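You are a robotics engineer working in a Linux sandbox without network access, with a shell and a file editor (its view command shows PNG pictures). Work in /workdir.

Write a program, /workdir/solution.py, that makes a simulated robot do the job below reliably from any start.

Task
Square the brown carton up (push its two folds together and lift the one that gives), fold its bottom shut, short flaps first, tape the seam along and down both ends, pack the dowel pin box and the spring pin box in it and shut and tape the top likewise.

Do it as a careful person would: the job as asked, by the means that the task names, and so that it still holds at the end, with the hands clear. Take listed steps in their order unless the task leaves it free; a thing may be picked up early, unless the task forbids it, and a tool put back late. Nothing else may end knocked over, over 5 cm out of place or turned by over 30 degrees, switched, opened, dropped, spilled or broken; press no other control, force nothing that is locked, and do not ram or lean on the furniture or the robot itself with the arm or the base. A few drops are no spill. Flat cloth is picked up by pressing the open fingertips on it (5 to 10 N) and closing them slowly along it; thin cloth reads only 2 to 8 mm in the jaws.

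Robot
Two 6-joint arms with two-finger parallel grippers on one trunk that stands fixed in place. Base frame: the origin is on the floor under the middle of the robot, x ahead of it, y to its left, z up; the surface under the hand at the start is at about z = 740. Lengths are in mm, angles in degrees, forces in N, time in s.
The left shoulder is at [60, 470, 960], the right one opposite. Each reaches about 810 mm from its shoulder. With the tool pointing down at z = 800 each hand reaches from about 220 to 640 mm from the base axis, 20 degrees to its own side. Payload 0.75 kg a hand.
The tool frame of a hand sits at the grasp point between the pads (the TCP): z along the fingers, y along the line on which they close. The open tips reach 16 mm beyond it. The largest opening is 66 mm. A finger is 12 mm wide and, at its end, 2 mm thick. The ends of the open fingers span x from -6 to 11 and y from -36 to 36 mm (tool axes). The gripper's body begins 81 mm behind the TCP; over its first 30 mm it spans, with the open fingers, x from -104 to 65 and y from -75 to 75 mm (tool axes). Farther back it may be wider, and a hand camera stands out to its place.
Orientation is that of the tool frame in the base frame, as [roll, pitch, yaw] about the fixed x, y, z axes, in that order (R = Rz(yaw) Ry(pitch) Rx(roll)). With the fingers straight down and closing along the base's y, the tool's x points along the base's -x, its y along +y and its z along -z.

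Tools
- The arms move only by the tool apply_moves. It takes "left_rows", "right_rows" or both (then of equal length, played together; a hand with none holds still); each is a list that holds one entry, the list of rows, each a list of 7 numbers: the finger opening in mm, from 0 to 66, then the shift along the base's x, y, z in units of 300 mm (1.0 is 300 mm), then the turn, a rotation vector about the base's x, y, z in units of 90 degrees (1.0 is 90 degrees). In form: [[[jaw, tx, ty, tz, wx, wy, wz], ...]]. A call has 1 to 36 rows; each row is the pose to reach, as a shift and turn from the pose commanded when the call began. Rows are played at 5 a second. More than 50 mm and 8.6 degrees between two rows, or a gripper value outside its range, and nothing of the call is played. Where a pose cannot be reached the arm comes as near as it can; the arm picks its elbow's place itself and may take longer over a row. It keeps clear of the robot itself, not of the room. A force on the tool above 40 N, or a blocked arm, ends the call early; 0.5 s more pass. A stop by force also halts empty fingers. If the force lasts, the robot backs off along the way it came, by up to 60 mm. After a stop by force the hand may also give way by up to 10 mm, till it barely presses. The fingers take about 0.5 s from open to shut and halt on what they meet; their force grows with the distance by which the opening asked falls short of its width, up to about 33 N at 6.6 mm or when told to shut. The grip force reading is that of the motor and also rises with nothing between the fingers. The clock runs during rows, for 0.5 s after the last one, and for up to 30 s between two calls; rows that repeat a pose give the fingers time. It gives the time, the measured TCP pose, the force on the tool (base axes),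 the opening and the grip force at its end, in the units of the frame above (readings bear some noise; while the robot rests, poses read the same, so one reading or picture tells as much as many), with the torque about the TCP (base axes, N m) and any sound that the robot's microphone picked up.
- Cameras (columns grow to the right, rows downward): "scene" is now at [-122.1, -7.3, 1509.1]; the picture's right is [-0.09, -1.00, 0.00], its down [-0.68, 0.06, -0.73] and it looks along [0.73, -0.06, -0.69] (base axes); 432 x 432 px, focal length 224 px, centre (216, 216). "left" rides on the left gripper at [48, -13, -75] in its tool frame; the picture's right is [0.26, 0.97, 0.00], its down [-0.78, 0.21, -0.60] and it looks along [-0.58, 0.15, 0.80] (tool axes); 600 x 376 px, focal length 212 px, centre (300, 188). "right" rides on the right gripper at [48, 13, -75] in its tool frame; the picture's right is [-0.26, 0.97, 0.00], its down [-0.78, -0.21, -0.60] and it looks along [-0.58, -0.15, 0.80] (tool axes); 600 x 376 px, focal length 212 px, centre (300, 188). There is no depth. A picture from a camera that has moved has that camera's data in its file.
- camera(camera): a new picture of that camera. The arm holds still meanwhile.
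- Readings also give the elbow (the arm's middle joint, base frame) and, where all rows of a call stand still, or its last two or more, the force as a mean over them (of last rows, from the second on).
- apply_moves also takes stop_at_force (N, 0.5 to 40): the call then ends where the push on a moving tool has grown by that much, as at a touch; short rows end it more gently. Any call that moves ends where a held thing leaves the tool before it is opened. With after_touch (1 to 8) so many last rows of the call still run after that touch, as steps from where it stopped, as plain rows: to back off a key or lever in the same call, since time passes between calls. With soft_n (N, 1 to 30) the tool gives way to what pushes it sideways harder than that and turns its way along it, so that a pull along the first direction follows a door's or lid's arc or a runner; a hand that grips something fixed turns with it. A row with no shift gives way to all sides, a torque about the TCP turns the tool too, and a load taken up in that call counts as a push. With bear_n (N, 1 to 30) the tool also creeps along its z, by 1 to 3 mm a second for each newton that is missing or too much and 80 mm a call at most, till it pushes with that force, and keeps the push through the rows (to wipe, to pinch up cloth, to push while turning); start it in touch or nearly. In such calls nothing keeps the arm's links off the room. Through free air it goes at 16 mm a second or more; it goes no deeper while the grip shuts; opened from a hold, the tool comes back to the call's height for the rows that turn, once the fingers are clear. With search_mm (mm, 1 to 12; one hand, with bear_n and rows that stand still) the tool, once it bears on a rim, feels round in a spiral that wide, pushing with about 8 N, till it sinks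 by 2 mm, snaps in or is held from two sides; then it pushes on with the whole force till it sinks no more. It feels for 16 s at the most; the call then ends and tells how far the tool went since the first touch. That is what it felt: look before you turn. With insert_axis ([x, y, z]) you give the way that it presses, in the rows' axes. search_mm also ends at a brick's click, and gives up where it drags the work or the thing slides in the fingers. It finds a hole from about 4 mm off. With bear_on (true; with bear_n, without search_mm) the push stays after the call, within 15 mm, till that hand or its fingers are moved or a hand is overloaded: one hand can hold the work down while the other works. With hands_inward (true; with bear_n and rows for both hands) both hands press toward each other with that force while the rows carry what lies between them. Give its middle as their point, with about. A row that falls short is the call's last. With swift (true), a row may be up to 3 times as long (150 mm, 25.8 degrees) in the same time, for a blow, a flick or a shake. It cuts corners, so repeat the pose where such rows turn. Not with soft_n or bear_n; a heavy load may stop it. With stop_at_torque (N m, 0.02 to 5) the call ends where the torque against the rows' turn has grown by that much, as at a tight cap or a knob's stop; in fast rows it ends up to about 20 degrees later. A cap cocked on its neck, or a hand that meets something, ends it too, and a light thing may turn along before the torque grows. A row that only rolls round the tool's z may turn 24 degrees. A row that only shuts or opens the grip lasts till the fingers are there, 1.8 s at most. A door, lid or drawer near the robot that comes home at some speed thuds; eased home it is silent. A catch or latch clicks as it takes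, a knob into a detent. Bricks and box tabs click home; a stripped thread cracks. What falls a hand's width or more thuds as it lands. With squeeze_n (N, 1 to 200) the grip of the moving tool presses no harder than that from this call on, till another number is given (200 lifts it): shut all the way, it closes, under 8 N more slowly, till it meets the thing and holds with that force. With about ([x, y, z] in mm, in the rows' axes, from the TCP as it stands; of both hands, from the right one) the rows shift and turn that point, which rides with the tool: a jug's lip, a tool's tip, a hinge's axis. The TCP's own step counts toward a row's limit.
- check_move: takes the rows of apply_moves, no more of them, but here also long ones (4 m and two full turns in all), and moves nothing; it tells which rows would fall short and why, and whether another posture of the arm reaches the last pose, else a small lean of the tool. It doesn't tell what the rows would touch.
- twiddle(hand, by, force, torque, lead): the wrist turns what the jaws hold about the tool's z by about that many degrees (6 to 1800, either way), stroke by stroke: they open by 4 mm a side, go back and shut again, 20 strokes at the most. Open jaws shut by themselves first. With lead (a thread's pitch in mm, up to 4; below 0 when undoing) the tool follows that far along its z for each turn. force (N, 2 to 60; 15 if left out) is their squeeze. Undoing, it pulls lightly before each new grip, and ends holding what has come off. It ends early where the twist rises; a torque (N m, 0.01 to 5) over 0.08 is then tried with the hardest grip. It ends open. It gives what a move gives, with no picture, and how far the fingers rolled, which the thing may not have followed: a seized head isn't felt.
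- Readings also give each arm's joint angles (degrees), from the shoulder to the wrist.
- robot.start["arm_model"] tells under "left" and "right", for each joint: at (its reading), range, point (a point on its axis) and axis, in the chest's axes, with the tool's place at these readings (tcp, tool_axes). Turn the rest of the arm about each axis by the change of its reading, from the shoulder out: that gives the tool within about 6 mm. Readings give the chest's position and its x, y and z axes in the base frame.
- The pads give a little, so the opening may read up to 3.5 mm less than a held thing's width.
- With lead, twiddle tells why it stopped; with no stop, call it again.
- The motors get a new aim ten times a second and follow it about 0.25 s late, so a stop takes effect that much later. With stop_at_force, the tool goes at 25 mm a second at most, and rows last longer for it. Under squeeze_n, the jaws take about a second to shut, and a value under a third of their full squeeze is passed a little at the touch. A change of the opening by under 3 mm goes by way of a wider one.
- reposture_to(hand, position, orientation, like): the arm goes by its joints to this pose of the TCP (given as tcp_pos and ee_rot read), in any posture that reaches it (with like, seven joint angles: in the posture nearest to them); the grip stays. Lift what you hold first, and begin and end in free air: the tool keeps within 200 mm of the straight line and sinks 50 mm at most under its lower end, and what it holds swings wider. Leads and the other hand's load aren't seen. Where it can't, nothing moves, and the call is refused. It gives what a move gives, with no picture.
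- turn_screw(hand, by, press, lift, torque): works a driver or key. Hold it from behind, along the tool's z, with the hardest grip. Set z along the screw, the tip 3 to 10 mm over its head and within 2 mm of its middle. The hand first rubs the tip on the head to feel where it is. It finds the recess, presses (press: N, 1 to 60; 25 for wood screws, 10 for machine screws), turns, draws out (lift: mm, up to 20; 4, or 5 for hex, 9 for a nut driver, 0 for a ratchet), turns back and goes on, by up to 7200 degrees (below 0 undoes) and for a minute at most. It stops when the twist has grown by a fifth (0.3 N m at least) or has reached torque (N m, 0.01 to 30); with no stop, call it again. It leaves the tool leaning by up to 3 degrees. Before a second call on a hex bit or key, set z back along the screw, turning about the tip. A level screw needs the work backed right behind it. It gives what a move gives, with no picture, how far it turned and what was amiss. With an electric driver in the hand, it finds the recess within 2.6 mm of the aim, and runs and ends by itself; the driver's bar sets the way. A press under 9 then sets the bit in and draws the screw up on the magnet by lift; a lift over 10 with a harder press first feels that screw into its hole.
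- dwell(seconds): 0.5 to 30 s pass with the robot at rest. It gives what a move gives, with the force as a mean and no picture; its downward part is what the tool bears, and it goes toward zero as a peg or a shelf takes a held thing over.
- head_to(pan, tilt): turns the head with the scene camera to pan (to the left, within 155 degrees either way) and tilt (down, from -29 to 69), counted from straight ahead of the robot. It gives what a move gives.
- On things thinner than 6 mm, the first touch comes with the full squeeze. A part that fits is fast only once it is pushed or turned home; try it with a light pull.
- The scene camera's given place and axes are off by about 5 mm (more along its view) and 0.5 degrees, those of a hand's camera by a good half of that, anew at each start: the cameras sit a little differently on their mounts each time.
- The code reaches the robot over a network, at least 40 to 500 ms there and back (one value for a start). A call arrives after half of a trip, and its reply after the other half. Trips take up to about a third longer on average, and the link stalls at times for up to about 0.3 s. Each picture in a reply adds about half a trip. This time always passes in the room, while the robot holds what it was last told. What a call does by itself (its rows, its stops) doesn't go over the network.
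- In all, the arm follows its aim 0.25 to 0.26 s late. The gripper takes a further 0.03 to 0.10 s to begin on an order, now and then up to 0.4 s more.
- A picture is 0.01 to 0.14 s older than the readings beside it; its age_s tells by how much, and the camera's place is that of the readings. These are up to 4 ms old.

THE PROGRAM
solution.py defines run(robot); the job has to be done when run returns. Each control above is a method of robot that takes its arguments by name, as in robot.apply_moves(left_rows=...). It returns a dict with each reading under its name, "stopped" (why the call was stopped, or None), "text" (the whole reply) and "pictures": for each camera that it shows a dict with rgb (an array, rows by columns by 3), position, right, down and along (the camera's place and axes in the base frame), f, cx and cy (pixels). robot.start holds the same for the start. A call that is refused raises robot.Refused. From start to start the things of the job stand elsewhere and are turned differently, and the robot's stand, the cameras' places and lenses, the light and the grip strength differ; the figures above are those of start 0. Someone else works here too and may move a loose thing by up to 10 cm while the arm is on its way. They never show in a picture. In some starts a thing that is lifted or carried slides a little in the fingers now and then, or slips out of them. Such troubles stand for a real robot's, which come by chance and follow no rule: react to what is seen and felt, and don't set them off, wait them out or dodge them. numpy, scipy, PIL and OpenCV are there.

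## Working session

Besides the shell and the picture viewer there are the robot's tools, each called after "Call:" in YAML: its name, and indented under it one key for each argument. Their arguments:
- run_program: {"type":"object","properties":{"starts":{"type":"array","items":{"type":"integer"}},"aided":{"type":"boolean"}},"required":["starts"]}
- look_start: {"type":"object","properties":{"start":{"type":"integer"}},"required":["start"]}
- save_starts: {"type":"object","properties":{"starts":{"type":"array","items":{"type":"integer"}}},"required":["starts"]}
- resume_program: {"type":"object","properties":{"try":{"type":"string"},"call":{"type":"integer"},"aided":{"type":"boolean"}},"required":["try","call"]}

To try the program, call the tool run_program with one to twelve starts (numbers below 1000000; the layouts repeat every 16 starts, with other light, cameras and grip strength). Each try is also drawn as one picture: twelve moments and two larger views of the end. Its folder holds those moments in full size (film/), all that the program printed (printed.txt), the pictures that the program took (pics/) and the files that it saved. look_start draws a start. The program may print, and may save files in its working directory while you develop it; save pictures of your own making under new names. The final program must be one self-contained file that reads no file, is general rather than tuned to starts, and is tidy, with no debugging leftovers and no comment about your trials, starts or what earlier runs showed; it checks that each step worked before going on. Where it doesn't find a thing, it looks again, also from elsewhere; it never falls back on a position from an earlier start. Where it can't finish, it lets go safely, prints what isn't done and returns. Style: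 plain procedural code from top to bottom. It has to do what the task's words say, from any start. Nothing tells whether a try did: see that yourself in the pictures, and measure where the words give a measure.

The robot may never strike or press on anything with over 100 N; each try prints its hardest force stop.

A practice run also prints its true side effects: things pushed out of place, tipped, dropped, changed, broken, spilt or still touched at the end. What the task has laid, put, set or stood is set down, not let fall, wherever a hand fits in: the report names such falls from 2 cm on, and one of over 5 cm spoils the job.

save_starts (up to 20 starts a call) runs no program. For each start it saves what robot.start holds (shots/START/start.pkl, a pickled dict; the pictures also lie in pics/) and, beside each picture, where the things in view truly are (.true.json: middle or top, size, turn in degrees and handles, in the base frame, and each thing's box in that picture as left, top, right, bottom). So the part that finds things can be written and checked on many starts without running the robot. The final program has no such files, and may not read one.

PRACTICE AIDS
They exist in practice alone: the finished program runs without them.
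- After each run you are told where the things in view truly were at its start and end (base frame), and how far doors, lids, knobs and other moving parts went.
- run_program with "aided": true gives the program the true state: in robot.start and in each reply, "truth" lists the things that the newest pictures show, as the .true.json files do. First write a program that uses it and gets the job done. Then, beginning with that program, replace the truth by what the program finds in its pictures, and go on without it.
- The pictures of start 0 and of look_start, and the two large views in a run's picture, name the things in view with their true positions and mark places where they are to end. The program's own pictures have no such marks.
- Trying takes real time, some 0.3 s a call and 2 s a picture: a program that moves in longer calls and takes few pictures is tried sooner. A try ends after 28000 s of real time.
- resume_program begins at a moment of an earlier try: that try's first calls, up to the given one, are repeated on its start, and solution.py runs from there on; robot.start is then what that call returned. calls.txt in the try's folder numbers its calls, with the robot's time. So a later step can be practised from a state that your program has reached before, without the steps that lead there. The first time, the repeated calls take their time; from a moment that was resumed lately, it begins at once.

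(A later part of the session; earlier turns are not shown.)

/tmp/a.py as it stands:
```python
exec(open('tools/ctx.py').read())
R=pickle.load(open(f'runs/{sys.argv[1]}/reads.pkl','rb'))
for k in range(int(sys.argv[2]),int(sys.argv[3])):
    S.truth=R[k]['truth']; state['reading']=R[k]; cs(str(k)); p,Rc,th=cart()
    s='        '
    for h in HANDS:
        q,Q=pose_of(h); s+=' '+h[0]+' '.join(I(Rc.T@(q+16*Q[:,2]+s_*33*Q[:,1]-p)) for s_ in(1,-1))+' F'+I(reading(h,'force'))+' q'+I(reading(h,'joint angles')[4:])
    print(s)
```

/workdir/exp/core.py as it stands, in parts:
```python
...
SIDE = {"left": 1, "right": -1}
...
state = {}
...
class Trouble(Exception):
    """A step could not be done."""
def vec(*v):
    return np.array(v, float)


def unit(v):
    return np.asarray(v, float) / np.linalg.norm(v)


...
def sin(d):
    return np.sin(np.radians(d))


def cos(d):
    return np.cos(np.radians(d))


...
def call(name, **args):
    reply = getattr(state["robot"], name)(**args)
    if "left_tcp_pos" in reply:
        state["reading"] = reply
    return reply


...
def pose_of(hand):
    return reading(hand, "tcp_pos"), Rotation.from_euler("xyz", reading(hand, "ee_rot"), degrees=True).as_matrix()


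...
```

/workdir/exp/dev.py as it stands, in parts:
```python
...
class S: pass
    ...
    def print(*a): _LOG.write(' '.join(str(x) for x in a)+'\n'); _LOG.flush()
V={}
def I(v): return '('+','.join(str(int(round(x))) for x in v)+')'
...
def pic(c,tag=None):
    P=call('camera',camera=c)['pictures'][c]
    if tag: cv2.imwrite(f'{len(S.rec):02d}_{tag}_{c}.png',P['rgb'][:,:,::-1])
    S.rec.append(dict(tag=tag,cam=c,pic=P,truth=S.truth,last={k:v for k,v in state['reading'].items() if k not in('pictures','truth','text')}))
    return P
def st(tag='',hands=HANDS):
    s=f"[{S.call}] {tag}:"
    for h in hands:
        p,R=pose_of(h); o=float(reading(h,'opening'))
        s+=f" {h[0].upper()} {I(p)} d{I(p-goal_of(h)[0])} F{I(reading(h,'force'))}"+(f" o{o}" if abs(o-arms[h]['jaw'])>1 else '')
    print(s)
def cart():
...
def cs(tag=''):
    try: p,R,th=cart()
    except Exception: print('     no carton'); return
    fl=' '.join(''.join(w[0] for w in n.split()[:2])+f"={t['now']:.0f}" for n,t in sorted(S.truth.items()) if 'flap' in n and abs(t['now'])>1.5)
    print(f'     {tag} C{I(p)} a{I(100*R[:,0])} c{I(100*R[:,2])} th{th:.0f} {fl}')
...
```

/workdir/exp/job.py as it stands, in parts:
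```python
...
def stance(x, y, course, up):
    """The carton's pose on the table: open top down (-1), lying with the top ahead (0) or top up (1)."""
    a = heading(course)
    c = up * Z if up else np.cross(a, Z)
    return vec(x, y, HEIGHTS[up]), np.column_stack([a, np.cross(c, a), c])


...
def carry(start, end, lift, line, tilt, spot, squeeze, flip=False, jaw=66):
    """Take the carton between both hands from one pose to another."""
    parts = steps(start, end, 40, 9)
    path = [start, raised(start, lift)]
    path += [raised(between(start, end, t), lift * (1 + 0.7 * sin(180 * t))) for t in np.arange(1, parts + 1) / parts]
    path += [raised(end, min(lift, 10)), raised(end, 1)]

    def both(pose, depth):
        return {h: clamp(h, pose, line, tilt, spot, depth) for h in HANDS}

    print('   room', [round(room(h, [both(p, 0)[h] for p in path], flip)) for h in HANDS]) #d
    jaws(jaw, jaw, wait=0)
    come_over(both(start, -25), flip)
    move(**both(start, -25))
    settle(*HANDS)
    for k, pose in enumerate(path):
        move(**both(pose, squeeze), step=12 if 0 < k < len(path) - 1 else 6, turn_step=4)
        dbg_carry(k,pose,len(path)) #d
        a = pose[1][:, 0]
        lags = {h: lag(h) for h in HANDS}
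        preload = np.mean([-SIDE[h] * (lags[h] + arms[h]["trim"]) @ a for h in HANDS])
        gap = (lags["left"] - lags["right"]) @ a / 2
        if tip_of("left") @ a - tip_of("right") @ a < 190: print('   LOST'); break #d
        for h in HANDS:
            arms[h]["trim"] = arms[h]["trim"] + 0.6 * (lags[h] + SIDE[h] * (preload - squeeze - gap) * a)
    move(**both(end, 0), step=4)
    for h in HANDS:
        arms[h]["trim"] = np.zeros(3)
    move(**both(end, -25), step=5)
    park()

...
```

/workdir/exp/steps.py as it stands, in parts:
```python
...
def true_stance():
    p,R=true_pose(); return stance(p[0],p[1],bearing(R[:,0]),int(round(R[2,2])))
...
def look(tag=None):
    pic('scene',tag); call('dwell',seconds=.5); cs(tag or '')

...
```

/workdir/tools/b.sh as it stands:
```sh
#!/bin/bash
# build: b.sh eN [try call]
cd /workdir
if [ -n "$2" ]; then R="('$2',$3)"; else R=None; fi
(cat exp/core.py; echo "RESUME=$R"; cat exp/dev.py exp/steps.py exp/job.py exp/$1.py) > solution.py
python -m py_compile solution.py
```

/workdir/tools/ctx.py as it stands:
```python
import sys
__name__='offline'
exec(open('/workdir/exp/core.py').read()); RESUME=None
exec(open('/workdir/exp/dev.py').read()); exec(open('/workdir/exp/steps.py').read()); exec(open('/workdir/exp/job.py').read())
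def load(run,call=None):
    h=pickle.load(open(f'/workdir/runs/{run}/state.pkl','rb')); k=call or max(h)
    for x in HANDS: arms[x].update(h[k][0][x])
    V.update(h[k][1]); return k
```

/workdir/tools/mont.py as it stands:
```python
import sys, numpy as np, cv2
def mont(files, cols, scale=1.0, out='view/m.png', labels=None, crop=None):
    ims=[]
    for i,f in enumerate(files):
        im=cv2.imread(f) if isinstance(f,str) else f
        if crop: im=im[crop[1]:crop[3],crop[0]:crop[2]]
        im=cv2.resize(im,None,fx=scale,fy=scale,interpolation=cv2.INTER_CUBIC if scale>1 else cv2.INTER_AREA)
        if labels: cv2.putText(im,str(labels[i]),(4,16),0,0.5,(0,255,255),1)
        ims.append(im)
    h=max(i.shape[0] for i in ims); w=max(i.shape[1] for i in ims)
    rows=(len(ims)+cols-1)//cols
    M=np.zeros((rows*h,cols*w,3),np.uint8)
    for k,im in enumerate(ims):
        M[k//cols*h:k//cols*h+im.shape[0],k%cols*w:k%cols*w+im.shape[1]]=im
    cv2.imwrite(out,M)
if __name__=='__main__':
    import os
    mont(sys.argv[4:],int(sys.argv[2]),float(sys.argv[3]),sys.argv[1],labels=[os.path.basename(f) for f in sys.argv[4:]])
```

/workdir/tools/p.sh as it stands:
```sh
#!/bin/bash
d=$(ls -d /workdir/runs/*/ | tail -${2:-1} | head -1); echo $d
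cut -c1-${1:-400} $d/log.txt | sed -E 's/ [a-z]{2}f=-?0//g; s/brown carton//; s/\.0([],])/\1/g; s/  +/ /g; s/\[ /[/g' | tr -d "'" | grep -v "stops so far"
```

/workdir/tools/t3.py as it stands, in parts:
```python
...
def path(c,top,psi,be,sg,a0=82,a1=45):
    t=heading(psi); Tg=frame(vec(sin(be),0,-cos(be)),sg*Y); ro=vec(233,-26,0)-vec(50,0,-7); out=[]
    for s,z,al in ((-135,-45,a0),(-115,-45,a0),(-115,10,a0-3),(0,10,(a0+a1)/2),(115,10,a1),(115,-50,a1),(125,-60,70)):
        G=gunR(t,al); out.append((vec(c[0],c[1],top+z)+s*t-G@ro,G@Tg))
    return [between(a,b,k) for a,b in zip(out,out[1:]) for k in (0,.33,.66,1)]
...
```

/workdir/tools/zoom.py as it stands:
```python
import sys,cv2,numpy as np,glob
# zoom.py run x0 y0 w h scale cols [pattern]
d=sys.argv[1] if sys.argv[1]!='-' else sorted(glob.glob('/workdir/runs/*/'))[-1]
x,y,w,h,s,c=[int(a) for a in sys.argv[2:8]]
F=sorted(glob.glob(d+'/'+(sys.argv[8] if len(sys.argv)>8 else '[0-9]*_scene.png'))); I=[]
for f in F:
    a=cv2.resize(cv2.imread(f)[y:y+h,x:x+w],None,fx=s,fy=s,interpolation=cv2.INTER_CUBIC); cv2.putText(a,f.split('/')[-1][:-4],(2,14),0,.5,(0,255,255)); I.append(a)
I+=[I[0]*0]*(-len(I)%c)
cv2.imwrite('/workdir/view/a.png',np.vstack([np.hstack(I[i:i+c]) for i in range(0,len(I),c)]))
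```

```bash
cd /workdir && cat > /tmp/b.py <<'E'
exec(open('tools/ctx.py').read())
rec=pickle.load(open('runs/064_start0/rec.pkl','rb')); P=rec[0]['pic']; im=P['rgb'].astype(int)
for col in(130,160,290,330):
    g=cv2.GaussianBlur(im.astype(np.float32),(5,1),0)[225:290,col].sum(1); r=225+np.argmax(np.abs(g[2:]-g[:-2]))+1
    d=np.array(P['along'])+np.array(P['right'])*(col-P['cx'])/P['f']+np.array(P['down'])*(r-P['cy'])/P['f']; o=np.array(P['position'])
    print(col,r,[I(o+d*(z-o[2])/d[2]) for z in(740,800,835,870)])
for run in('007_start4','031_start0','060_start0'):
    if os.path.exists(f'runs/{run}/rec.pkl'):
      for k,r in enumerate(pickle.load(open(f'runs/{run}/rec.pkl','rb'))):
        if r['cam']!='scene': print(run,k,r['cam'],I(r['pic']['position']),I(100*np.array(r['pic']['along'])))
E
python /tmp/b.py; python tools/zoom.py 064_start0 80 130 300 200 3 2 '0[02]*'
```

```text
130 262 ['(217,357,740)', '(190,329,800)', '(174,313,835)', '(158,296,870)']
160 265 ['(215,243,740)', '(188,224,800)', '(172,213,835)', '(156,202,870)']
290 268 ['(245,-230,740)', '(215,-212,800)', '(198,-201,835)', '(180,-190,870)']
330 241 ['(375,-401,740)', '(335,-369,800)', '(311,-350,835)', '(288,-331,870)']
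007_start4 0 left (368,222,957) (4,-36,-93)
007_start4 1 left (472,231,1031) (5,-51,-86)
007_start4 2 left (303,183,950) (21,-83,-52)
007_start4 3 left (316,4,1019) (40,52,-76)
007_start4 4 left (438,206,1022) (13,-73,-67)
007_start4 5 left (297,65,930) (55,-35,-76)
007_start4 6 left (307,20,940) (54,-23,-81)
007_start4 7 left (301,26,955) (54,-17,-82)
007_start4 8 left (277,88,947) (42,-50,-75)
007_start4 9 right (438,-125,1037) (-4,18,-98)
007_start4 10 right (334,28,983) (49,-12,-86)
007_start4 11 right (263,-66,1063) (58,-8,-81)
007_start4 12 right (360,-126,964) (39,59,-71)
007_start4 13 right (390,-152,957) (28,75,-60)
007_start4 14 right (268,-109,950) (67,43,-60)
007_start4 15 right (331,-134,1016) (36,30,-88)
007_start4 16 right (346,-23,1056) (30,2,-95)
007_start4 17 right (390,-128,950) (23,59,-78)
031_start0 0 left (514,208,938) (3,42,-90)
031_start0 1 left (523,240,898) (-6,-56,-83)
031_start0 2 left (473,320,869) (55,-79,-28)
031_start0 3 left (424,231,1020) (21,-31,-93)
060_start0 0 left (564,70,923) (-34,42,-84)
060_start0 1 left (566,70,883) (-33,42,-84)
060_start0 2 left (556,76,1044) (-27,37,-89)
060_start0 3 left (403,22,1061) (-56,-21,-80)
060_start0 5 left (406,23,980) (-56,-21,-80)
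060_start0 6 right (487,-88,921) (46,-38,-80)
060_start0 7 right (488,-87,878) (46,-38,-80)
060_start0 8 right (479,-95,1057) (55,-32,-77)
060_start0 9 right (411,-60,1059) (-59,8,-80)
060_start0 11 right (410,-60,979) (-59,9,-80)Traceback (most recent call last):
  File "/workdir/tools/zoom.py", line 8, in <module>
    I+=[I[0]*0]*(-len(I)%c)
        ~^^^
IndexError: list index out of range
```

View /workdir/view/a.png

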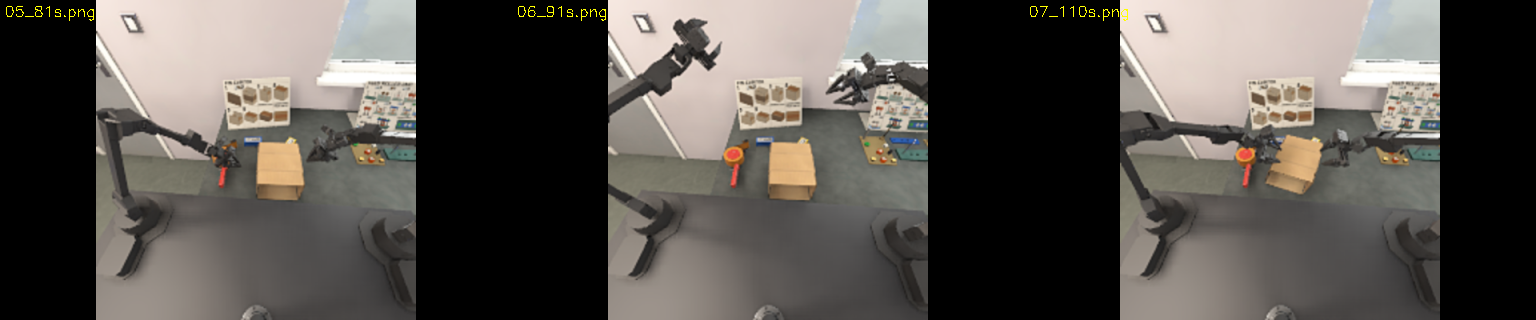

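```bash
cd /workdir && cat > exp/e29.py <<'E'
def dbg_carry(k,pose,n):
    if k in(0,2,3,4): pic('left',f'k{k}'); pic('right',f'k{k}')
    call('dwell',seconds=.5); st(str(k)); cs()
    if k==5 or cart()[2]<75: raise Trouble('x')
def tip2(start,end,tilt,spot,sq,jaw,flip=True):
    lying, standing = sorted((start[1], end[1]), key=lambda R: abs(R[2, 2]))
    ul, us = lying.T @ Z, standing.T @ Z
    top = unit(ul+us); print('VAR',tilt,spot,sq,jaw,flip)
    carry(start, end, 36, np.cross(X, top), tilt, spot * ul, sq, flip,jaw)
def main():
    tip2(true_stance(),stance(345,-50,90,-1),38,22,8,66)
E
tools/b.sh e29 runs/064_start0 55
```

```text
(no output)
```

Call:
resume_program:
  try: "runs/064_start0"
  call: 55
  aided: true

```text
start 0: the program ran to its end; ended at 115 s after 24 calls; force stops 0; side effects: pin carton right is still touched; pin carton left is still touched; pin carton right top is still touched; picture: runs/066_start0/film.png
truly, at the start (base frame, mm): dowel pin box middle [597.0, 88.0, 757.0], turned 96.0 degrees; brown carton inside top [357.0, -32.0, 813.0], turned -101.0 degrees; spring pin box middle [580.0, -133.0, 757.0], turned 153.0 degrees; brown carton back wall middle [374.0, -177.0, 751.0], turned to 178.0 degrees (shut 90.0, open 0.0); brown carton back top flap middle [459.0, -194.0, 751.0], turned to 0.0 degrees (shut 90.0, open 0.0); brown carton back bottom flap middle [289.0, -161.0, 751.0], turned to 0.0 degrees (shut 90.0, open 0.0); red tape gun middle [415.0, 239.0, 769.0], turned 2.0 degrees; brown carton left bottom flap middle [326.0, 5.0, 748.0], turned to 0.0 degrees (shut 90.0, open 0.0); brown carton left wall middle [407.0, -10.0, 748.0], turned to 2.0 degrees (shut 90.0, open 0.0); brown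 carton front bottom flap middle [316.0, -24.0, 742.0], turned to 0.0 degrees (shut 90.0, open 0.0); brown carton front top flap middle [486.0, -56.0, 742.0], turned to 0.0 degrees (shut 90.0, open 0.0); brown carton left top flap middle [487.0, -26.0, 748.0], turned to 0.0 degrees (shut 90.0, open 0.0)
truly, at the end (base frame, mm): brown carton middle [408.0, -23.0, 813.0], turned -98.0 degrees; dowel pin box middle [597.0, 88.0, 757.0], turned 96.0 degrees; brown carton right wall middle [356.0, -143.0, 878.0], turned to 64.9 degrees (shut 90.0, open 0.0); brown carton left wall middle [384.0, 58.0, 863.0], turned to 64.9 degrees (shut 90.0, open 0.0); brown carton right top flap middle [425.0, -149.0, 922.0], turned to -0.0 degrees (shut 90.0, open 0.0); brown carton right bottom flap middle [287.0, -137.0, 833.0], turned to -0.0 degrees (shut 90.0, open 0.0); brown carton left bottom flap middle [315.0, 64.0, 819.0], turned to 0.0 degrees (shut 90.0, open 0.0); brown carton back wall middle [332.0, -62.0, 927.0], turned to 115.1 degrees (shut 90.0, open 0.0); brown carton left top flap middle [453.0, 51.0, 907.0], turned to 0.0 degrees (shut 90.0, open 0.0); brown carton back top flap middle [404.0, -69.0, 974.0], turned to 0.0 degrees (shut 90.0, open 0.0); brown carton back bottom flap middle [259.0, -56.0, 881.0], turned to 0.0 degrees (shut 90.0, open 0.0); brown carton front top flap middle [481.0, -29.0, 859.0], turned to 0.3 degrees (shut 90.0, open 0.0); red tape gun middle [415.0, 239.0, 769.0], turned 2.0 degrees
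truly, parts that move: brown carton back wall turns from 90 (shut) to 0 (open) degrees: 178 at the start, 86.8 to 178 on the way, 115.1 at the end; brown carton back top flap turns from 90 (shut) to 0 (open) degrees: 0 at the start, 0 to 0 on the way, 0 at the end; brown carton back bottom flap turns from 90 (shut) to 0 (open) degrees: 0 at the start, 0 to 0 on the way, 0 at the end; brown carton left bottom flap turns from 90 (shut) to 0 (open) degrees: 0 at the start, 0 to 0 on the way, 0 at the end; brown carton left wall turns from 90 (shut) to 0 (open) degrees: 2 at the start, 2 to 93.2 on the way, 64.9 at the end; brown carton front bottom flap turns from 90 (shut) to 0 (open) degrees: 0 at the start, 0 to 1.4 on the way, 1.4 at the end; brown carton front top flap turns from 90 (shut) to 0 (open) degrees: 0 at the start, 0 to 0.3 on the way, 0.3 at the end; brown carton left top flap turns from 90 (shut) to 0 (open) degrees: 0 at the start, 0 to 0 on the way, 0 at the end
```

```bash
cd /workdir && tools/p.sh 16; python tools/mont.py view/a.png 4 0.7 runs/066_start0/*_left.png runs/066_start0/*_right.png
```

```text
/workdir/runs/066_start0/
VAR 38 22 8 66 T
 room [15, 24]
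[65] 0: L (344,5
 C(356,-61,
[67] 1: L (336,5
 C(347,-59,
[71] 2: L (340,5
 C(346,-59,
[75] 3: L (344,6
 C(344,-58,
[79] 4: L (345,5
 C(370,-43,
t call last):
 File "solution
 try: main()
 ~~~~^^
 File "solution
 tip2(true_st
 ~~~~^^^^^^^^
 File "solution
 carry(start,
 ~~~~~^^^^^^^
 File "solution
 dbg_carry(k,
 ~~~~~~~~~^^^
 File "solution
 if k==5 or c
 
<run_path>.Troub
```

View /workdir/view/a.png

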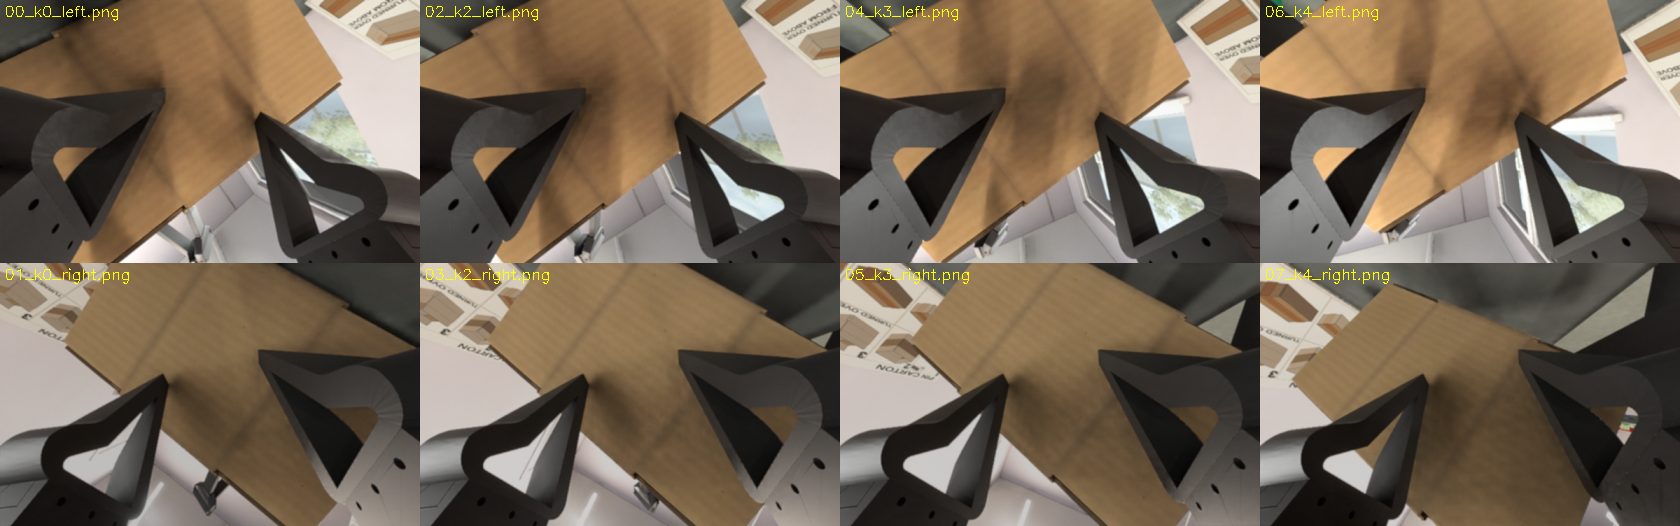

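```bash
cd /workdir
sed -i "s/print('   LOST'); break #d/raise Trouble('LOST') #d/" exp/job.py
cat > exp/e29.py <<'E'
def tip2(start,end,tilt,spot,sq,jaw,flip=True):
    lying, standing = sorted((start[1], end[1]), key=lambda R: abs(R[2, 2]))
    ul, us = lying.T @ Z, standing.T @ Z
    top = unit(ul+us); print('VAR',tilt,spot,sq,jaw,flip)
    carry(start, end, 36, np.cross(X, top), tilt, spot * ul, sq, flip,jaw)
def main():
    for k,v in enumerate(((38,12,7,30),(38,12,7,30),(38,12,7,15),(38,12,10,30),(38,12,10,30),(38,12,5,30))):
        c=true_stance(); up=int(round(c[1][2,2]))
        tip2(c,stance(345,-50,90,-1-up),*v); look()
E
tools/b.sh e29 runs/064_start0 55
```

```text
(no output)
```

Call:
resume_program:
  try: "runs/064_start0"
  call: 55
  aided: true

```text
start 0: the program ran to its end; ended at 110 s after 13 calls; force stops 0; side effects: pin carton left is still touched; pin carton right top is still touched; picture: runs/067_start0/film.png
truly, at the start (base frame, mm): dowel pin box middle [597.0, 88.0, 757.0], turned 96.0 degrees; brown carton inside top [357.0, -32.0, 813.0], turned -101.0 degrees; spring pin box middle [580.0, -133.0, 757.0], turned 153.0 degrees; brown carton back wall middle [374.0, -177.0, 751.0], turned to 178.0 degrees (shut 90.0, open 0.0); brown carton back top flap middle [459.0, -194.0, 751.0], turned to 0.0 degrees (shut 90.0, open 0.0); brown carton back bottom flap middle [289.0, -161.0, 751.0], turned to 0.0 degrees (shut 90.0, open 0.0); red tape gun middle [415.0, 239.0, 769.0], turned 2.0 degrees; brown carton left bottom flap middle [326.0, 5.0, 748.0], turned to 0.0 degrees (shut 90.0, open 0.0); brown carton left wall middle [407.0, -10.0, 748.0], turned to 2.0 degrees (shut 90.0, open 0.0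); brown carton front bottom flap middle [316.0, -24.0, 742.0], turned to 0.0 degrees (shut 90.0, open 0.0); brown carton front top flap middle [486.0, -56.0, 742.0], turned to 0.0 degrees (shut 90.0, open 0.0); brown carton left top flap middle [487.0, -26.0, 748.0], turned to 0.0 degrees (shut 90.0, open 0.0)
truly, at the end (base frame, mm): brown carton middle [415.0, -27.0, 839.0], turned -114.0 degrees; dowel pin box middle [597.0, 88.0, 757.0], turned 96.0 degrees; spring pin box middle [580.0, -133.0, 757.0], turned 153.0 degrees; brown carton right top flap middle [360.0, -156.0, 940.0], turned to -0.0 degrees (shut 90.0, open 0.0); brown carton right wall middle [315.0, -136.0, 874.0], turned to 56.4 degrees (shut 90.0, open 0.0); brown carton left wall middle [395.0, 51.0, 875.0], turned to 56.4 degrees (shut 90.0, open 0.0); brown carton left top flap middle [440.0, 31.0, 941.0], turned to 0.0 degrees (shut 90.0, open 0.0); brown carton back top flap middle [342.0, -79.0, 979.0], turned to 0.0 degrees (shut 90.0, open 0.0); brown carton left bottom flap middle [351.0, 70.0, 808.0], turned to 0.0 degrees (shut 90.0, open 0.0); brown carton back wall middle [295.0, -58.0, 910.0], turned to 123.6 degrees (shut 90.0, open 0.0); brown carton right bottom flap middle [270.0, -116.0, 807.0], turned to -0.0 degrees (shut 90.0, open 0.0); brown carton front top flap middle [462.0, -47.0, 908.0], turned to 0.1 degrees (shut 90.0, open 0.0); brown carton back bottom flap middle [248.0, -38.0, 840.0], turned to 0.0 degrees (shut 90.0, open 0.0); brown carton front bottom flap middle [368.0, -6.0, 769.0], turned to 0.5 degrees (shut 90.0, open 0.0); red tape gun middle [415.0, 239.0, 769.0], turned 2.0 degrees
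truly, parts that move: brown carton back wall turns from 90 (shut) to 0 (open) degrees: 178 at the start, 88.1 to 178 on the way, 123.6 at the end; brown carton back top flap turns from 90 (shut) to 0 (open) degrees: 0 at the start, 0 to 0 on the way, 0 at the end; brown carton back bottom flap turns from 90 (shut) to 0 (open) degrees: 0 at the start, 0 to 0 on the way, 0 at the end; brown carton left bottom flap turns from 90 (shut) to 0 (open) degrees: 0 at the start, 0 to 0 on the way, 0 at the end; brown carton left wall turns from 90 (shut) to 0 (open) degrees: 2 at the start, 2 to 56.4 on the way, 56.4 at the end; brown carton front bottom flap turns from 90 (shut) to 0 (open) degrees: 0 at the start, 0 to 0.5 on the way, 0.5 at the end; brown carton front top flap turns from 90 (shut) to 0 (open) degrees: 0 at the start, 0 to 0.1 on the way, 0.1 at the end; brown carton left top flap turns from 90 (shut) to 0 (open) degrees: 0 at the start, 0 to 0 on the way, 0 at the end
```

```bash
cd /workdir && tools/p.sh 300 | grep -v "^ *File\|~~~\|room" | head -30
```

```text
/workdir/runs/067_start0/
VAR 38 12 7 30 True
 [0 F25 g214 th92 w(0,0,2)] [3 F12 g214 th90 w(1,1,3)] [6 F6 g195 th60 w(-14,-81,-12)] (10,13,-26)
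Traceback (most recent call last):
<run_path>.Trouble: LOST
```

```bash
cd /workdir && python - <<'E'
s=open('exp/job.py').read()
s=s.replace("step=12 if 0 < k < len(path) - 1 else 6, turn_step=4)","step=12 if 0 < k < len(path) - 1 else 6, turn_step=V.get('ts',4))")
open('exp/job.py','w').write(s)
E
cat > exp/e29.py <<'E'
def tip2(start,end,tilt,spot,sq,jaw,arc,ts,flip=True):
    lying, standing = sorted((start[1], end[1]), key=lambda R: abs(R[2, 2]))
    ul, us = lying.T @ Z, standing.T @ Z; V['ts']=ts
    top = ul*cos(arc)+us*sin(arc); print('VAR',tilt,spot,sq,jaw,arc,ts,flip)
    carry(start, end, 36, np.cross(X, top), tilt, spot * ul, sq, flip,jaw)
def main():
    for k,v in enumerate(((38,8,7,30,22,2),(38,8,7,30,22,2),(38,8,7,45,22,4),(38,8,10,45,22,4),(38,12,7,30,45,1),(38,12,5,30,45,1))):
        c=true_stance(); up=int(round(c[1][2,2]))
        tip2(c,stance(345,-50,90,-1-up),*v); look()
E
tools/b.sh e29 runs/064_start0 55
```

```text
(no output)
```

Call:
resume_program:
  try: "runs/064_start0"
  call: 55
  aided: true

```text
start 0: the program ran to its end; ended at 110 s after 11 calls; force stops 0; side effects: pin carton right is still touched; pin carton left is still touched; pin carton right bottom is still touched; pin carton right top is still touched; picture: runs/068_start0/film.png
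truly, at the start (base frame, mm): dowel pin box middle [597.0, 88.0, 757.0], turned 96.0 degrees; brown carton inside top [357.0, -32.0, 813.0], turned -101.0 degrees; spring pin box middle [580.0, -133.0, 757.0], turned 153.0 degrees; brown carton back wall middle [374.0, -177.0, 751.0], turned to 178.0 degrees (shut 90.0, open 0.0); brown carton back top flap middle [459.0, -194.0, 751.0], turned to 0.0 degrees (shut 90.0, open 0.0); brown carton back bottom flap middle [289.0, -161.0, 751.0], turned to 0.0 degrees (shut 90.0, open 0.0); red tape gun middle [415.0, 239.0, 769.0], turned 2.0 degrees; brown carton left bottom flap middle [326.0, 5.0, 748.0], turned to 0.0 degrees (shut 90.0, open 0.0); brown carton left wall middle [407.0, -10.0, 748.0], turned to 2.0 degrees (shut 90.0, open 0.0); brown carton front bottom flap middle [316.0, -24.0, 742.0], turned to 0.0 degrees (shut 90.0, open 0.0); brown carton front top flap middle [486.0, -56.0, 742.0], turned to 0.0 degrees (shut 90.0, open 0.0); brown carton left top flap middle [487.0, -26.0, 748.0], turned to 0.0 degrees (shut 90.0, open 0.0)
truly, at the end (base frame, mm): brown carton middle [382.0, -25.0, 822.0], turned -109.0 degrees; dowel pin box middle [597.0, 88.0, 757.0], turned 96.0 degrees; brown carton inside top [307.0, 3.0, 848.0], turned -109.0 degrees; spring pin box middle [580.0, -133.0, 757.0], turned 153.0 degrees; brown carton right top flap middle [361.0, -165.0, 925.0], turned to -0.0 degrees (shut 90.0, open 0.0); brown carton left wall middle [366.0, 45.0, 864.0], turned to 52.3 degrees (shut 90.0, open 0.0); brown carton right wall middle [300.0, -147.0, 872.0], turned to 52.3 degrees (shut 90.0, open 0.0); brown carton left top flap middle [427.0, 27.0, 917.0], turned to 0.0 degrees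 (shut 90.0, open 0.0); brown carton left bottom flap middle [306.0, 64.0, 811.0], turned to 0.0 degrees (shut 90.0, open 0.0); brown carton back top flap middle [348.0, -96.0, 969.0], turned to 0.0 degrees (shut 90.0, open 0.0); brown carton back wall middle [285.0, -77.0, 913.0], turned to 127.7 degrees (shut 90.0, open 0.0); brown carton right bottom flap middle [241.0, -128.0, 818.0], turned to 0.0 degrees (shut 90.0, open 0.0); brown carton front top flap middle [445.0, -44.0, 878.0], turned to 0.1 degrees (shut 90.0, open 0.0); brown carton front bottom flap middle [318.0, -5.0, 767.0], turned to 2.1 degrees (shut 90.0, open 0.0); brown carton back bottom flap middle [222.0, -57.0, 858.0], turned to -0.0 degrees (shut 90.0, open 0.0); red tape gun middle [415.0, 239.0, 769.0], turned 2.0 degrees
truly, parts that move: brown carton back wall turns from 90 (shut) to 0 (open) degrees: 178 at the start, 89.5 to 178 on the way, 127.7 at the end; brown carton back top flap turns from 90 (shut) to 0 (open) degrees: 0 at the start, 0 to 0 on the way, 0 at the end; brown carton back bottom flap turns from 90 (shut) to 0 (open) degrees: 0 at the start, 0 to 0 on the way, -0 at the end; brown carton left bottom flap turns from 90 (shut) to 0 (open) degrees: 0 at the start, 0 to 0 on the way, 0 at the end; brown carton left wall turns from 90 (shut) to 0 (open) degrees: 2 at the start, 2 to 52.3 on the way, 52.3 at the end; brown carton front bottom flap turns from 90 (shut) to 0 (open) degrees: 0 at the start, 0 to 2.1 on the way, 2.1 at the end; brown carton front top flap turns from 90 (shut) to 0 (open) degrees: 0 at the start, 0 to 0.1 on the way, 0.1 at the end; brown carton left top flap turns from 90 (shut) to 0 (open) degrees: 0 at the start, 0 to 0 on the way, 0 at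 the end
```

```bash
cd /workdir && tools/p.sh 300 | grep -v "^ *File\|~~~" | head -30
```

```text
/workdir/runs/068_start0/
VAR 38 8 7 30 22 2 True
 room [17, 11]
 [0 F25 g213 th89 w(0,0,2)] [3 F4 g190 th58 w(-12,-47,-9)] (-13,8,-14)
Traceback (most recent call last):
<run_path>.Trouble: LOST
```

```bash
cd /workdir && sed -i 's/s_\*33\*Q/s_*reading(h,"opening")\/2*Q/' /tmp/a.py && cp /tmp/a.py tools/clampdump.py && python /tmp/a.py 068_start0 61 67;  python /tmp/a.py 067_start0 62 69; cat runs/020_start0/log.txt | cut -c1-200 | tail -18
```

```text
     61 C(346,-62,814) a(-4,100,0) c(100,4,0) th90 
         l(127,14,14) (127,3,-14) F(-5,6,6) q(-43,-31,-4) r(-129,1,-14) (-129,13,14) F(-7,-3,6) q(-68,-44,-2)
     62 C(354,-64,813) a(-8,100,0) c(100,8,0) th89 
         l(105,13,17) (106,2,-11) F(-11,26,11) q(-41,-27,-2) r(-106,1,-13) (-109,13,15) F(-7,-23,10) q(-63,-40,-1)
     63 C(351,-61,845) a(-8,100,-3) c(100,8,0) th84 
         l(104,13,18) (106,2,-10) F(2,10,-9) q(-50,-23,8) r(-107,1,-15) (-110,12,13) F(7,-12,-8) q(-71,-38,9)
     64 C(350,-60,879) a(-19,97,-16) c(97,17,-16) th63 
         l(97,15,22) (103,4,-6) F(-2,2,-7) q(-75,-24,38) r(-89,-35,-37) (-96,-24,-9) F(-3,-1,-8) q(-86,-39,29)
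     65 C(336,-54,872) a(19,97,-14) c(85,-10,51) th58 
         l(90,22,18) (84,34,-9) F(-3,3,-4) q(-92,-30,60) r(-100,-11,13) (-94,-22,40) F(-8,-4,1) q(-97,-43,46)
     66 C(333,-50,868) a(33,94,-4) c(73,-22,65) th52 fb=2
         l(87,20,15) (76,39,-6) F(-9,8,2) q(-102,-36,75) r(-94,-11,35) (-84,-30,56) F(-10,-5,1) q(-104,-49,59)
     62 C(348,-58,842) a(-3,100,-3) c(100,3,-1) th92 
         l(103,23,11) (104,2,-10) F(5,3,-11) q(-4,-34,-50) r(-110,2,-12) (-111,23,10) F(8,-7,-10) q(-35,-46,-38)
     63 C(346,-59,858) a(-6,100,1) c(99,6,-15) th92 
         l(105,23,14) (105,2,-7) F(-3,12,-10) q(-18,-24,-31) r(-108,3,-14) (-109,24,7) F(-2,-12,-10) q(-50,-39,-18)
     64 C(345,-59,872) a(-9,100,2) c(95,9,-30) th90 
         l(105,24,17) (106,3,-4) F(-2,13,-7) q(-44,-19,-1) r(-107,2,-16) (-109,23,5) F(-1,-11,-10) q(-68,-35,5)
     65 C(344,-57,882) a(-12,99,3) c(89,12,-44) th86 
         l(103,27,21) (105,6,0) F(-2,9,-6) q(-73,-20,32) r(-106,-1,-19) (-109,21,2) F(0,-9,-9) q(-83,-36,25)
     66 C(360,-53,900) a(-34,94,-2) c(80,28,-54) th65 
         l(91,29,21) (100,9,1) F(-4,4,-2) q(-93,-26,56) r(-91,-34,-47) (-101,-14,-27) F(-9,-5,1) q(-96,-40,43)
     67 C(355,-45,875) a(28,96,-6) c(74,-17,65) th60 
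         l(84,36,13) (75,53,-11) F(-9,8,2) q(-102,-32,70) r(-111,7,25) (-102,-9,49) F(-10,-5,1) q(-104,-46,56)
     68 C(355,-43,874) a(40,91,0) c(54,-24,81) th56 
         l(79,38,15) (67,61,0) F(-8,7,1) q(-109,-40,82) r(-103,-2,46) (-91,-26,60) F(-10,-5,0) q(-109,-51,68)
right room [31, -93] (15,37,133,120,70,-38) (21,34,115,87,74,79)
[53] beside: L (400,40,821) d(-1,-1,3) F(-6,4,6) R (388,-244,819) d(-1,1,1) F(-6,-1,7)
[54] beside: L (401,40,818) d(0,-1,0) F(-7,3,7) R (390,-245,817) d(0,0,0) F(-6,0,7)
      C(399,-102,814) a(4,100,0) c(100,-4,0) th89 
[55] squeeze: L (414,20,816) d(14,12,-2) F(-9,22,11) R (396,-223,816) d(5,-10,-1) F(-10,-19,10)
      C(407,-94,813) a(7,100,0) c(100,-7,0) th94 
[56] turn: L (414,22,848) d(14,14,-10) F(9,6,-10) R (394,-221,851) d(4,-8,-6) F(5,-11,-11)
      C(406,-93,847) a(8,100,-1) c(100,-8,-1) th94 
[57] turn: L (391,50,905) d(14,12,-9) F(-1,13,-8) R (377,-192,911) d(5,-11,-5) F(-12,-18,1)
      C(385,-67,902) a(11,99,7) c(71,-3,-70) th104 
[58] turn: L (365,82,900) d(11,12,-6) F(4,11,2) R (358,-161,900) d(4,-10,-6) F(-6,-17,4)
      C(361,-37,896) a(15,99,7) c(1,7,-100) th99 
[59] turn: L (366,82,872) d(12,12,-3) F(-7,20,4) R (358,-160,872) d(4,-9,-4) F(-7,-19,5)
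      C(361,-36,868) a(16,99,7) c(0,7,-100) th100 
[60] turn: L (370,83,864) d(16,13,-2) F(-6,23,7) R (360,-158,868) d(6,-8,3) F(-10,-19,12)
      C(363,-35,864) a(16,99,3) c(0,3,-100) th103 
[62] free: L (355,109,862) d(1,0,-4) F(8,-5,-8) R (354,-190,862) d(0,-1,-3) F(9,3,-7)
      C(356,-38,861) a(11,99,0) c(0,0,-100) th96 
```

```bash
cd /workdir && sed -i "s/parts = steps(start, end, 40, 9)/parts = steps(start, end, 40, V.get('pt',9))/" exp/job.py && cat > exp/e29.py <<'E'
def dbg_carry(k,pose,n):
    if cart()[2]<70 or k>22: raise Trouble('x')
def tip2(start,end,tilt,spot,sq,jaw,arc,ts,flip=True):
    lying, standing = sorted((start[1], end[1]), key=lambda R: abs(R[2, 2]))
    ul, us = lying.T @ Z, standing.T @ Z; V['ts']=ts; V['pt']=1.5
    top = ul*cos(arc)+us*sin(arc); print('VAR',tilt,spot,sq,jaw,arc,ts,flip)
    carry(start, end, 36, np.cross(X, top), tilt, spot * ul, sq, flip,jaw)
def main():
    tip2(true_stance(),stance(345,-50,90,-1),38,8,7,30,22,2)
E
tools/b.sh e29 runs/064_start0 55
```

```text
(no output)
```

Call:
resume_program:
  try: "runs/064_start0"
  call: 55
  aided: true

```text
start 0: the program ran to its end; ended at 105 s after 9 calls; force stops 0; side effects: pin carton right is still touched; pin carton left is still touched; picture: runs/069_start0/film.png
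truly, at the start (base frame, mm): dowel pin box middle [597.0, 88.0, 757.0], turned 96.0 degrees; brown carton inside top [357.0, -32.0, 813.0], turned -101.0 degrees; spring pin box middle [580.0, -133.0, 757.0], turned 153.0 degrees; brown carton back wall middle [374.0, -177.0, 751.0], turned to 178.0 degrees (shut 90.0, open 0.0); brown carton back top flap middle [459.0, -194.0, 751.0], turned to 0.0 degrees (shut 90.0, open 0.0); brown carton back bottom flap middle [289.0, -161.0, 751.0], turned to 0.0 degrees (shut 90.0, open 0.0); red tape gun middle [415.0, 239.0, 769.0], turned 2.0 degrees; brown carton left bottom flap middle [326.0, 5.0, 748.0], turned to 0.0 degrees (shut 90.0, open 0.0); brown carton left wall middle [407.0, -10.0, 748.0], turned to 2.0 degrees (shut 90.0, open 0.0); brown carton front bottom flap middle [316.0, -24.0, 742.0], turned to 0.0 degrees (shut 90.0, open 0.0); brown carton front top flap middle [486.0, -56.0, 742.0], turned to 0.0 degrees (shut 90.0, open 0.0); brown carton left top flap middle [487.0, -26.0, 748.0], turned to 0.0 degrees (shut 90.0, open 0.0)
truly, at the end (base frame, mm): brown carton middle [334.0, -45.0, 800.0], turned -71.0 degrees; dowel pin box middle [597.0, 88.0, 757.0], turned 96.0 degrees; spring pin box middle [580.0, -133.0, 757.0], turned 153.0 degrees; brown carton left wall middle [330.0, 37.0, 848.0], turned to 62.4 degrees (shut 90.0, open 0.0); brown carton right bottom flap middle [320.0, -173.0, 911.0], turned to -0.0 degrees (shut 90.0, open 0.0); brown carton right wall middle [394.0, -153.0, 883.0], turned to 62.4 degrees (shut 90.0, open 0.0); brown carton left bottom flap middle [255.0, 17.0, 876.0], turned to 0.0 degrees (shut 90.0, open 0.0); brown carton left top flap middle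 [404.0, 57.0, 819.0], turned to 0.0 degrees (shut 90.0, open 0.0); brown carton back bottom flap middle [312.0, -92.0, 960.0], turned to 0.2 degrees (shut 90.0, open 0.0); brown carton back wall middle [390.0, -70.0, 930.0], turned to 117.6 degrees (shut 90.0, open 0.0); brown carton right top flap middle [469.0, -132.0, 854.0], turned to -0.0 degrees (shut 90.0, open 0.0); brown carton front bottom flap middle [256.0, -67.0, 830.0], turned to 0.1 degrees (shut 90.0, open 0.0); brown carton front top flap middle [412.0, -24.0, 771.0], turned to 0.6 degrees (shut 90.0, open 0.0); brown carton back top flap middle [468.0, -49.0, 900.0], turned to 0.0 degrees (shut 90.0, open 0.0); red tape gun middle [415.0, 239.0, 769.0], turned 2.0 degrees
truly, parts that move: brown carton back wall turns from 90 (shut) to 0 (open) degrees: 178 at the start, 89.5 to 178 on the way, 117.6 at the end; brown carton back top flap turns from 90 (shut) to 0 (open) degrees: 0 at the start, 0 to 0 on the way, 0 at the end; brown carton back bottom flap turns from 90 (shut) to 0 (open) degrees: 0 at the start, 0 to 0.2 on the way, 0.2 at the end; brown carton left bottom flap turns from 90 (shut) to 0 (open) degrees: 0 at the start, 0 to 0 on the way, 0 at the end; brown carton left wall turns from 90 (shut) to 0 (open) degrees: 2 at the start, 2 to 62.4 on the way, 62.4 at the end; brown carton front bottom flap turns from 90 (shut) to 0 (open) degrees: 0 at the start, 0 to 0.1 on the way, 0.1 at the end; brown carton front top flap turns from 90 (shut) to 0 (open) degrees: 0 at the start, 0 to 0.6 on the way, 0.6 at the end; brown carton left top flap turns from 90 (shut) to 0 (open) degrees: 0 at the start, 0 to 0 on the way, 0 at the end
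```

```bash
cd /workdir && python /tmp/a.py 069_start0 62 90 2>/dev/null | paste - - | sed -E 's/ +/ /g'
```

```text
 62 C(353,-64,813) a(-8,100,0) c(100,8,0) th89 	 l(105,13,17) (106,1,-11) F(-11,28,13) q(-41,-27,-2) r(-106,2,-14) (-109,13,14) F(-8,-24,11) q(-63,-41,-1)
 63 C(355,-59,854) a(-14,98,-11) c(99,14,1) th72 	 l(101,13,18) (104,2,-10) F(2,3,-8) q(-50,-23,8) r(-102,-16,-28) (-107,-6,0) F(3,-4,-9) q(-71,-38,10)
 64 C(362,-58,865) a(-32,93,-19) c(91,25,-34) th62 	 l(92,24,16) (102,7,-6) F(-1,3,-7) q(-54,-23,13) r(-83,-46,-48) (-93,-29,-27) F(-1,-3,-8) q(-74,-38,13)
```

```bash
cd /workdir
cat > /tmp/c.py <<'E'
exec(open('tools/ctx.py').read())
rec=pickle.load(open('runs/066_start0/rec.pkl','rb')); out=[]
def proj(P,X_):
    d=np.array(X_)-P['position']; z=d@P['along']; return np.c_[P['cx']+P['f']*(d@P['right'])/z,P['cy']+P['f']*(d@P['down'])/z]
for r in (rec[0],rec[1],rec[4],rec[5]):
    P=r['pic']; S.truth=r['truth']; state['reading']=r['last']; p,R,th=cart(); h=r['cam']; s=SIDE[h]*np.sign(R[1,0]); im=P['rgb'].copy()
    for b0,c0,b1,c1 in((70,-117.5,70,117.5),(-70,-117.5,-70,117.5),(-70,46.5,70,46.5),(-70,-46.5,70,-46.5),(-70,117.5,70,117.5),(-70,-117.5,70,-117.5)):
        pts=[p+R@vec(s*103.5-b*cos(th),b,c) for b,c in np.linspace((b0,c0),(b1,c1),12)]
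        pts=[q for q in pts if (q-P['position'])@P['along']>20]
        cv2.polylines(im,[proj(P,pts).astype(np.int32)],False,(0,255,0),1)
    q,Q=pose_of(h)
    for u in proj(P,[q+Q@vec(x,y,16) for x in(-6,6) for y in(-33,33)]): cv2.circle(im,tuple(u.astype(int)),2,(255,0,0),-1)
    out.append(im[:,:,::-1])
cv2.imwrite('view/a.png',np.vstack([np.hstack(out[:2]),np.hstack(out[2:])]))
E
python /tmp/c.py
```

```text
(no output)
```

View /workdir/view/a.png

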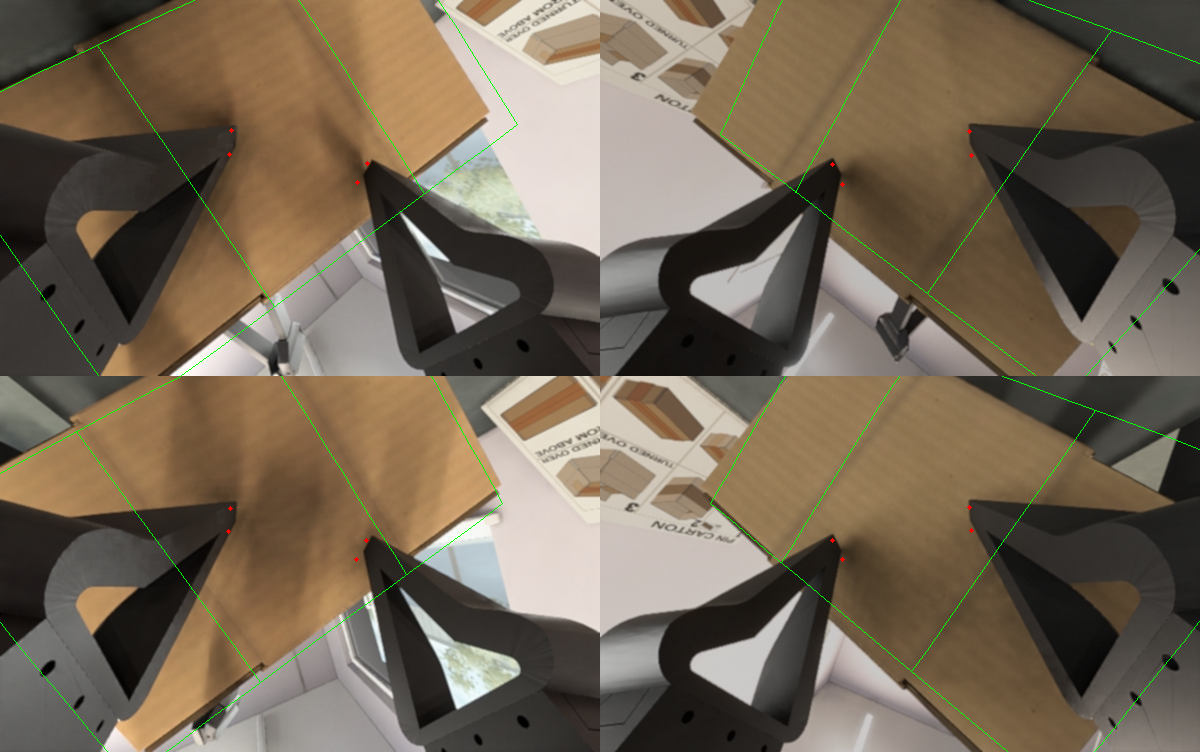

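```bash
cd /workdir && cat > exp/e29.py <<'E'
def tip2(start,end,tilt,spot,sq,jaw,arc,ts,flip=True):
    lying, standing = sorted((start[1], end[1]), key=lambda R: abs(R[2, 2]))
    ul, us = lying.T @ Z, standing.T @ Z; V['ts']=ts
    top = ul*cos(arc)+us*sin(arc); print('VAR',tilt,spot,sq,jaw,arc,ts,flip)
    carry(start, end, 36, np.cross(X, top), tilt, spot * ul, sq, flip,jaw)
def main():
    for k,v in enumerate(((22,5,5,66,45,4),(22,5,5,66,45,4),(22,5,8,66,45,4),(22,5,8,66,45,4),(30,10,5,66,45,4),(30,10,5,66,45,4))):
        c=true_stance(); up=int(round(c[1][2,2]))
        tip2(c,stance(345,-50,90,-1-up),*v); look()
E
tools/b.sh e29 runs/064_start0 55
```

```text
(no output)
```

Call:
resume_program:
  try: "runs/064_start0"
  call: 55
  aided: true

```text
start 0: the program ran to its end; ended at 267 s after 127 calls; force stops 1, the hardest at 40 N; side effects: pin carton back is still touched; pin carton back top is still touched; picture: runs/070_start0/film.png
truly, at the start (base frame, mm): dowel pin box middle [597.0, 88.0, 757.0], turned 96.0 degrees; brown carton inside top [357.0, -32.0, 813.0], turned -101.0 degrees; spring pin box middle [580.0, -133.0, 757.0], turned 153.0 degrees; brown carton back wall middle [374.0, -177.0, 751.0], turned to 178.0 degrees (shut 90.0, open 0.0); brown carton back top flap middle [459.0, -194.0, 751.0], turned to 0.0 degrees (shut 90.0, open 0.0); brown carton back bottom flap middle [289.0, -161.0, 751.0], turned to 0.0 degrees (shut 90.0, open 0.0); red tape gun middle [415.0, 239.0, 769.0], turned 2.0 degrees; brown carton left bottom flap middle [326.0, 5.0, 748.0], turned to 0.0 degrees (shut 90.0, open 0.0); brown carton left wall middle [407.0, -10.0, 748.0], turned to 2.0 degrees (shut 90.0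, open 0.0); brown carton front bottom flap middle [316.0, -24.0, 742.0], turned to 0.0 degrees (shut 90.0, open 0.0); brown carton front top flap middle [486.0, -56.0, 742.0], turned to 0.0 degrees (shut 90.0, open 0.0); brown carton left top flap middle [487.0, -26.0, 748.0], turned to 0.0 degrees (shut 90.0, open 0.0)
truly, at the end (base frame, mm): dowel pin box middle [597.0, 88.0, 757.0], turned 96.0 degrees; brown carton inside top [339.0, 7.0, 816.0], turned -100.0 degrees; spring pin box middle [580.0, -133.0, 757.0], turned 153.0 degrees; brown carton back wall middle [364.0, -108.0, 834.0], turned to 140.5 degrees (shut 90.0, open 0.0); brown carton right wall middle [356.0, -153.0, 785.0], turned to 39.5 degrees (shut 90.0, open 0.0); brown carton left wall middle [392.0, 46.0, 794.0], turned to 39.5 degrees (shut 90.0, open 0.0); brown carton back top flap middle [449.0, -123.0, 834.0], turned to 1.0 degrees (shut 90.0, open 0.0); brown carton left bottom flap middle [311.0, 61.0, 794.0], turned to 0.0 degrees (shut 90.0, open 0.0); brown carton back bottom flap middle [279.0, -92.0, 834.0], turned to 0.1 degrees (shut 90.0, open 0.0); brown carton right top flap middle [437.0, -167.0, 785.0], turned to -0.0 degrees (shut 90.0, open 0.0); brown carton right bottom flap middle [275.0, -138.0, 785.0], turned to -0.1 degrees (shut 90.0, open 0.0); brown carton left top flap middle [473.0, 32.0, 794.0], turned to 0.0 degrees (shut 90.0, open 0.0); brown carton front bottom flap middle [299.0, 16.0, 745.0], turned to 1.1 degrees (shut 90.0, open 0.0); red tape gun middle [415.0, 239.0, 769.0], turned 2.0 degrees
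truly, parts that move: brown carton back wall turns from 90 (shut) to 0 (open) degrees: 178 at the start, 67.8 to 178 on the way, 140.5 at the end; brown carton back top flap turns from 90 (shut) to 0 (open) degrees: 0 at the start, 0 to 4 on the way, 1 at the end; brown carton back bottom flap turns from 90 (shut) to 0 (open) degrees: 0 at the start, 0 to 0.1 on the way, 0.1 at the end; brown carton left bottom flap turns from 90 (shut) to 0 (open) degrees: 0 at the start, 0 to 0 on the way, 0 at the end; brown carton left wall turns from 90 (shut) to 0 (open) degrees: 2 at the start, 2 to 112.2 on the way, 39.5 at the end; brown carton front bottom flap turns from 90 (shut) to 0 (open) degrees: 0 at the start, 0 to 4 on the way, 1.1 at the end; brown carton front top flap turns from 90 (shut) to 0 (open) degrees: 0 at the start, -0.3 to 0.5 on the way, 0.1 at the end; brown carton left top flap turns from 90 (shut) to 0 (open) degrees: 0 at the start, 0 to 0 on the way, 0 at the end
```

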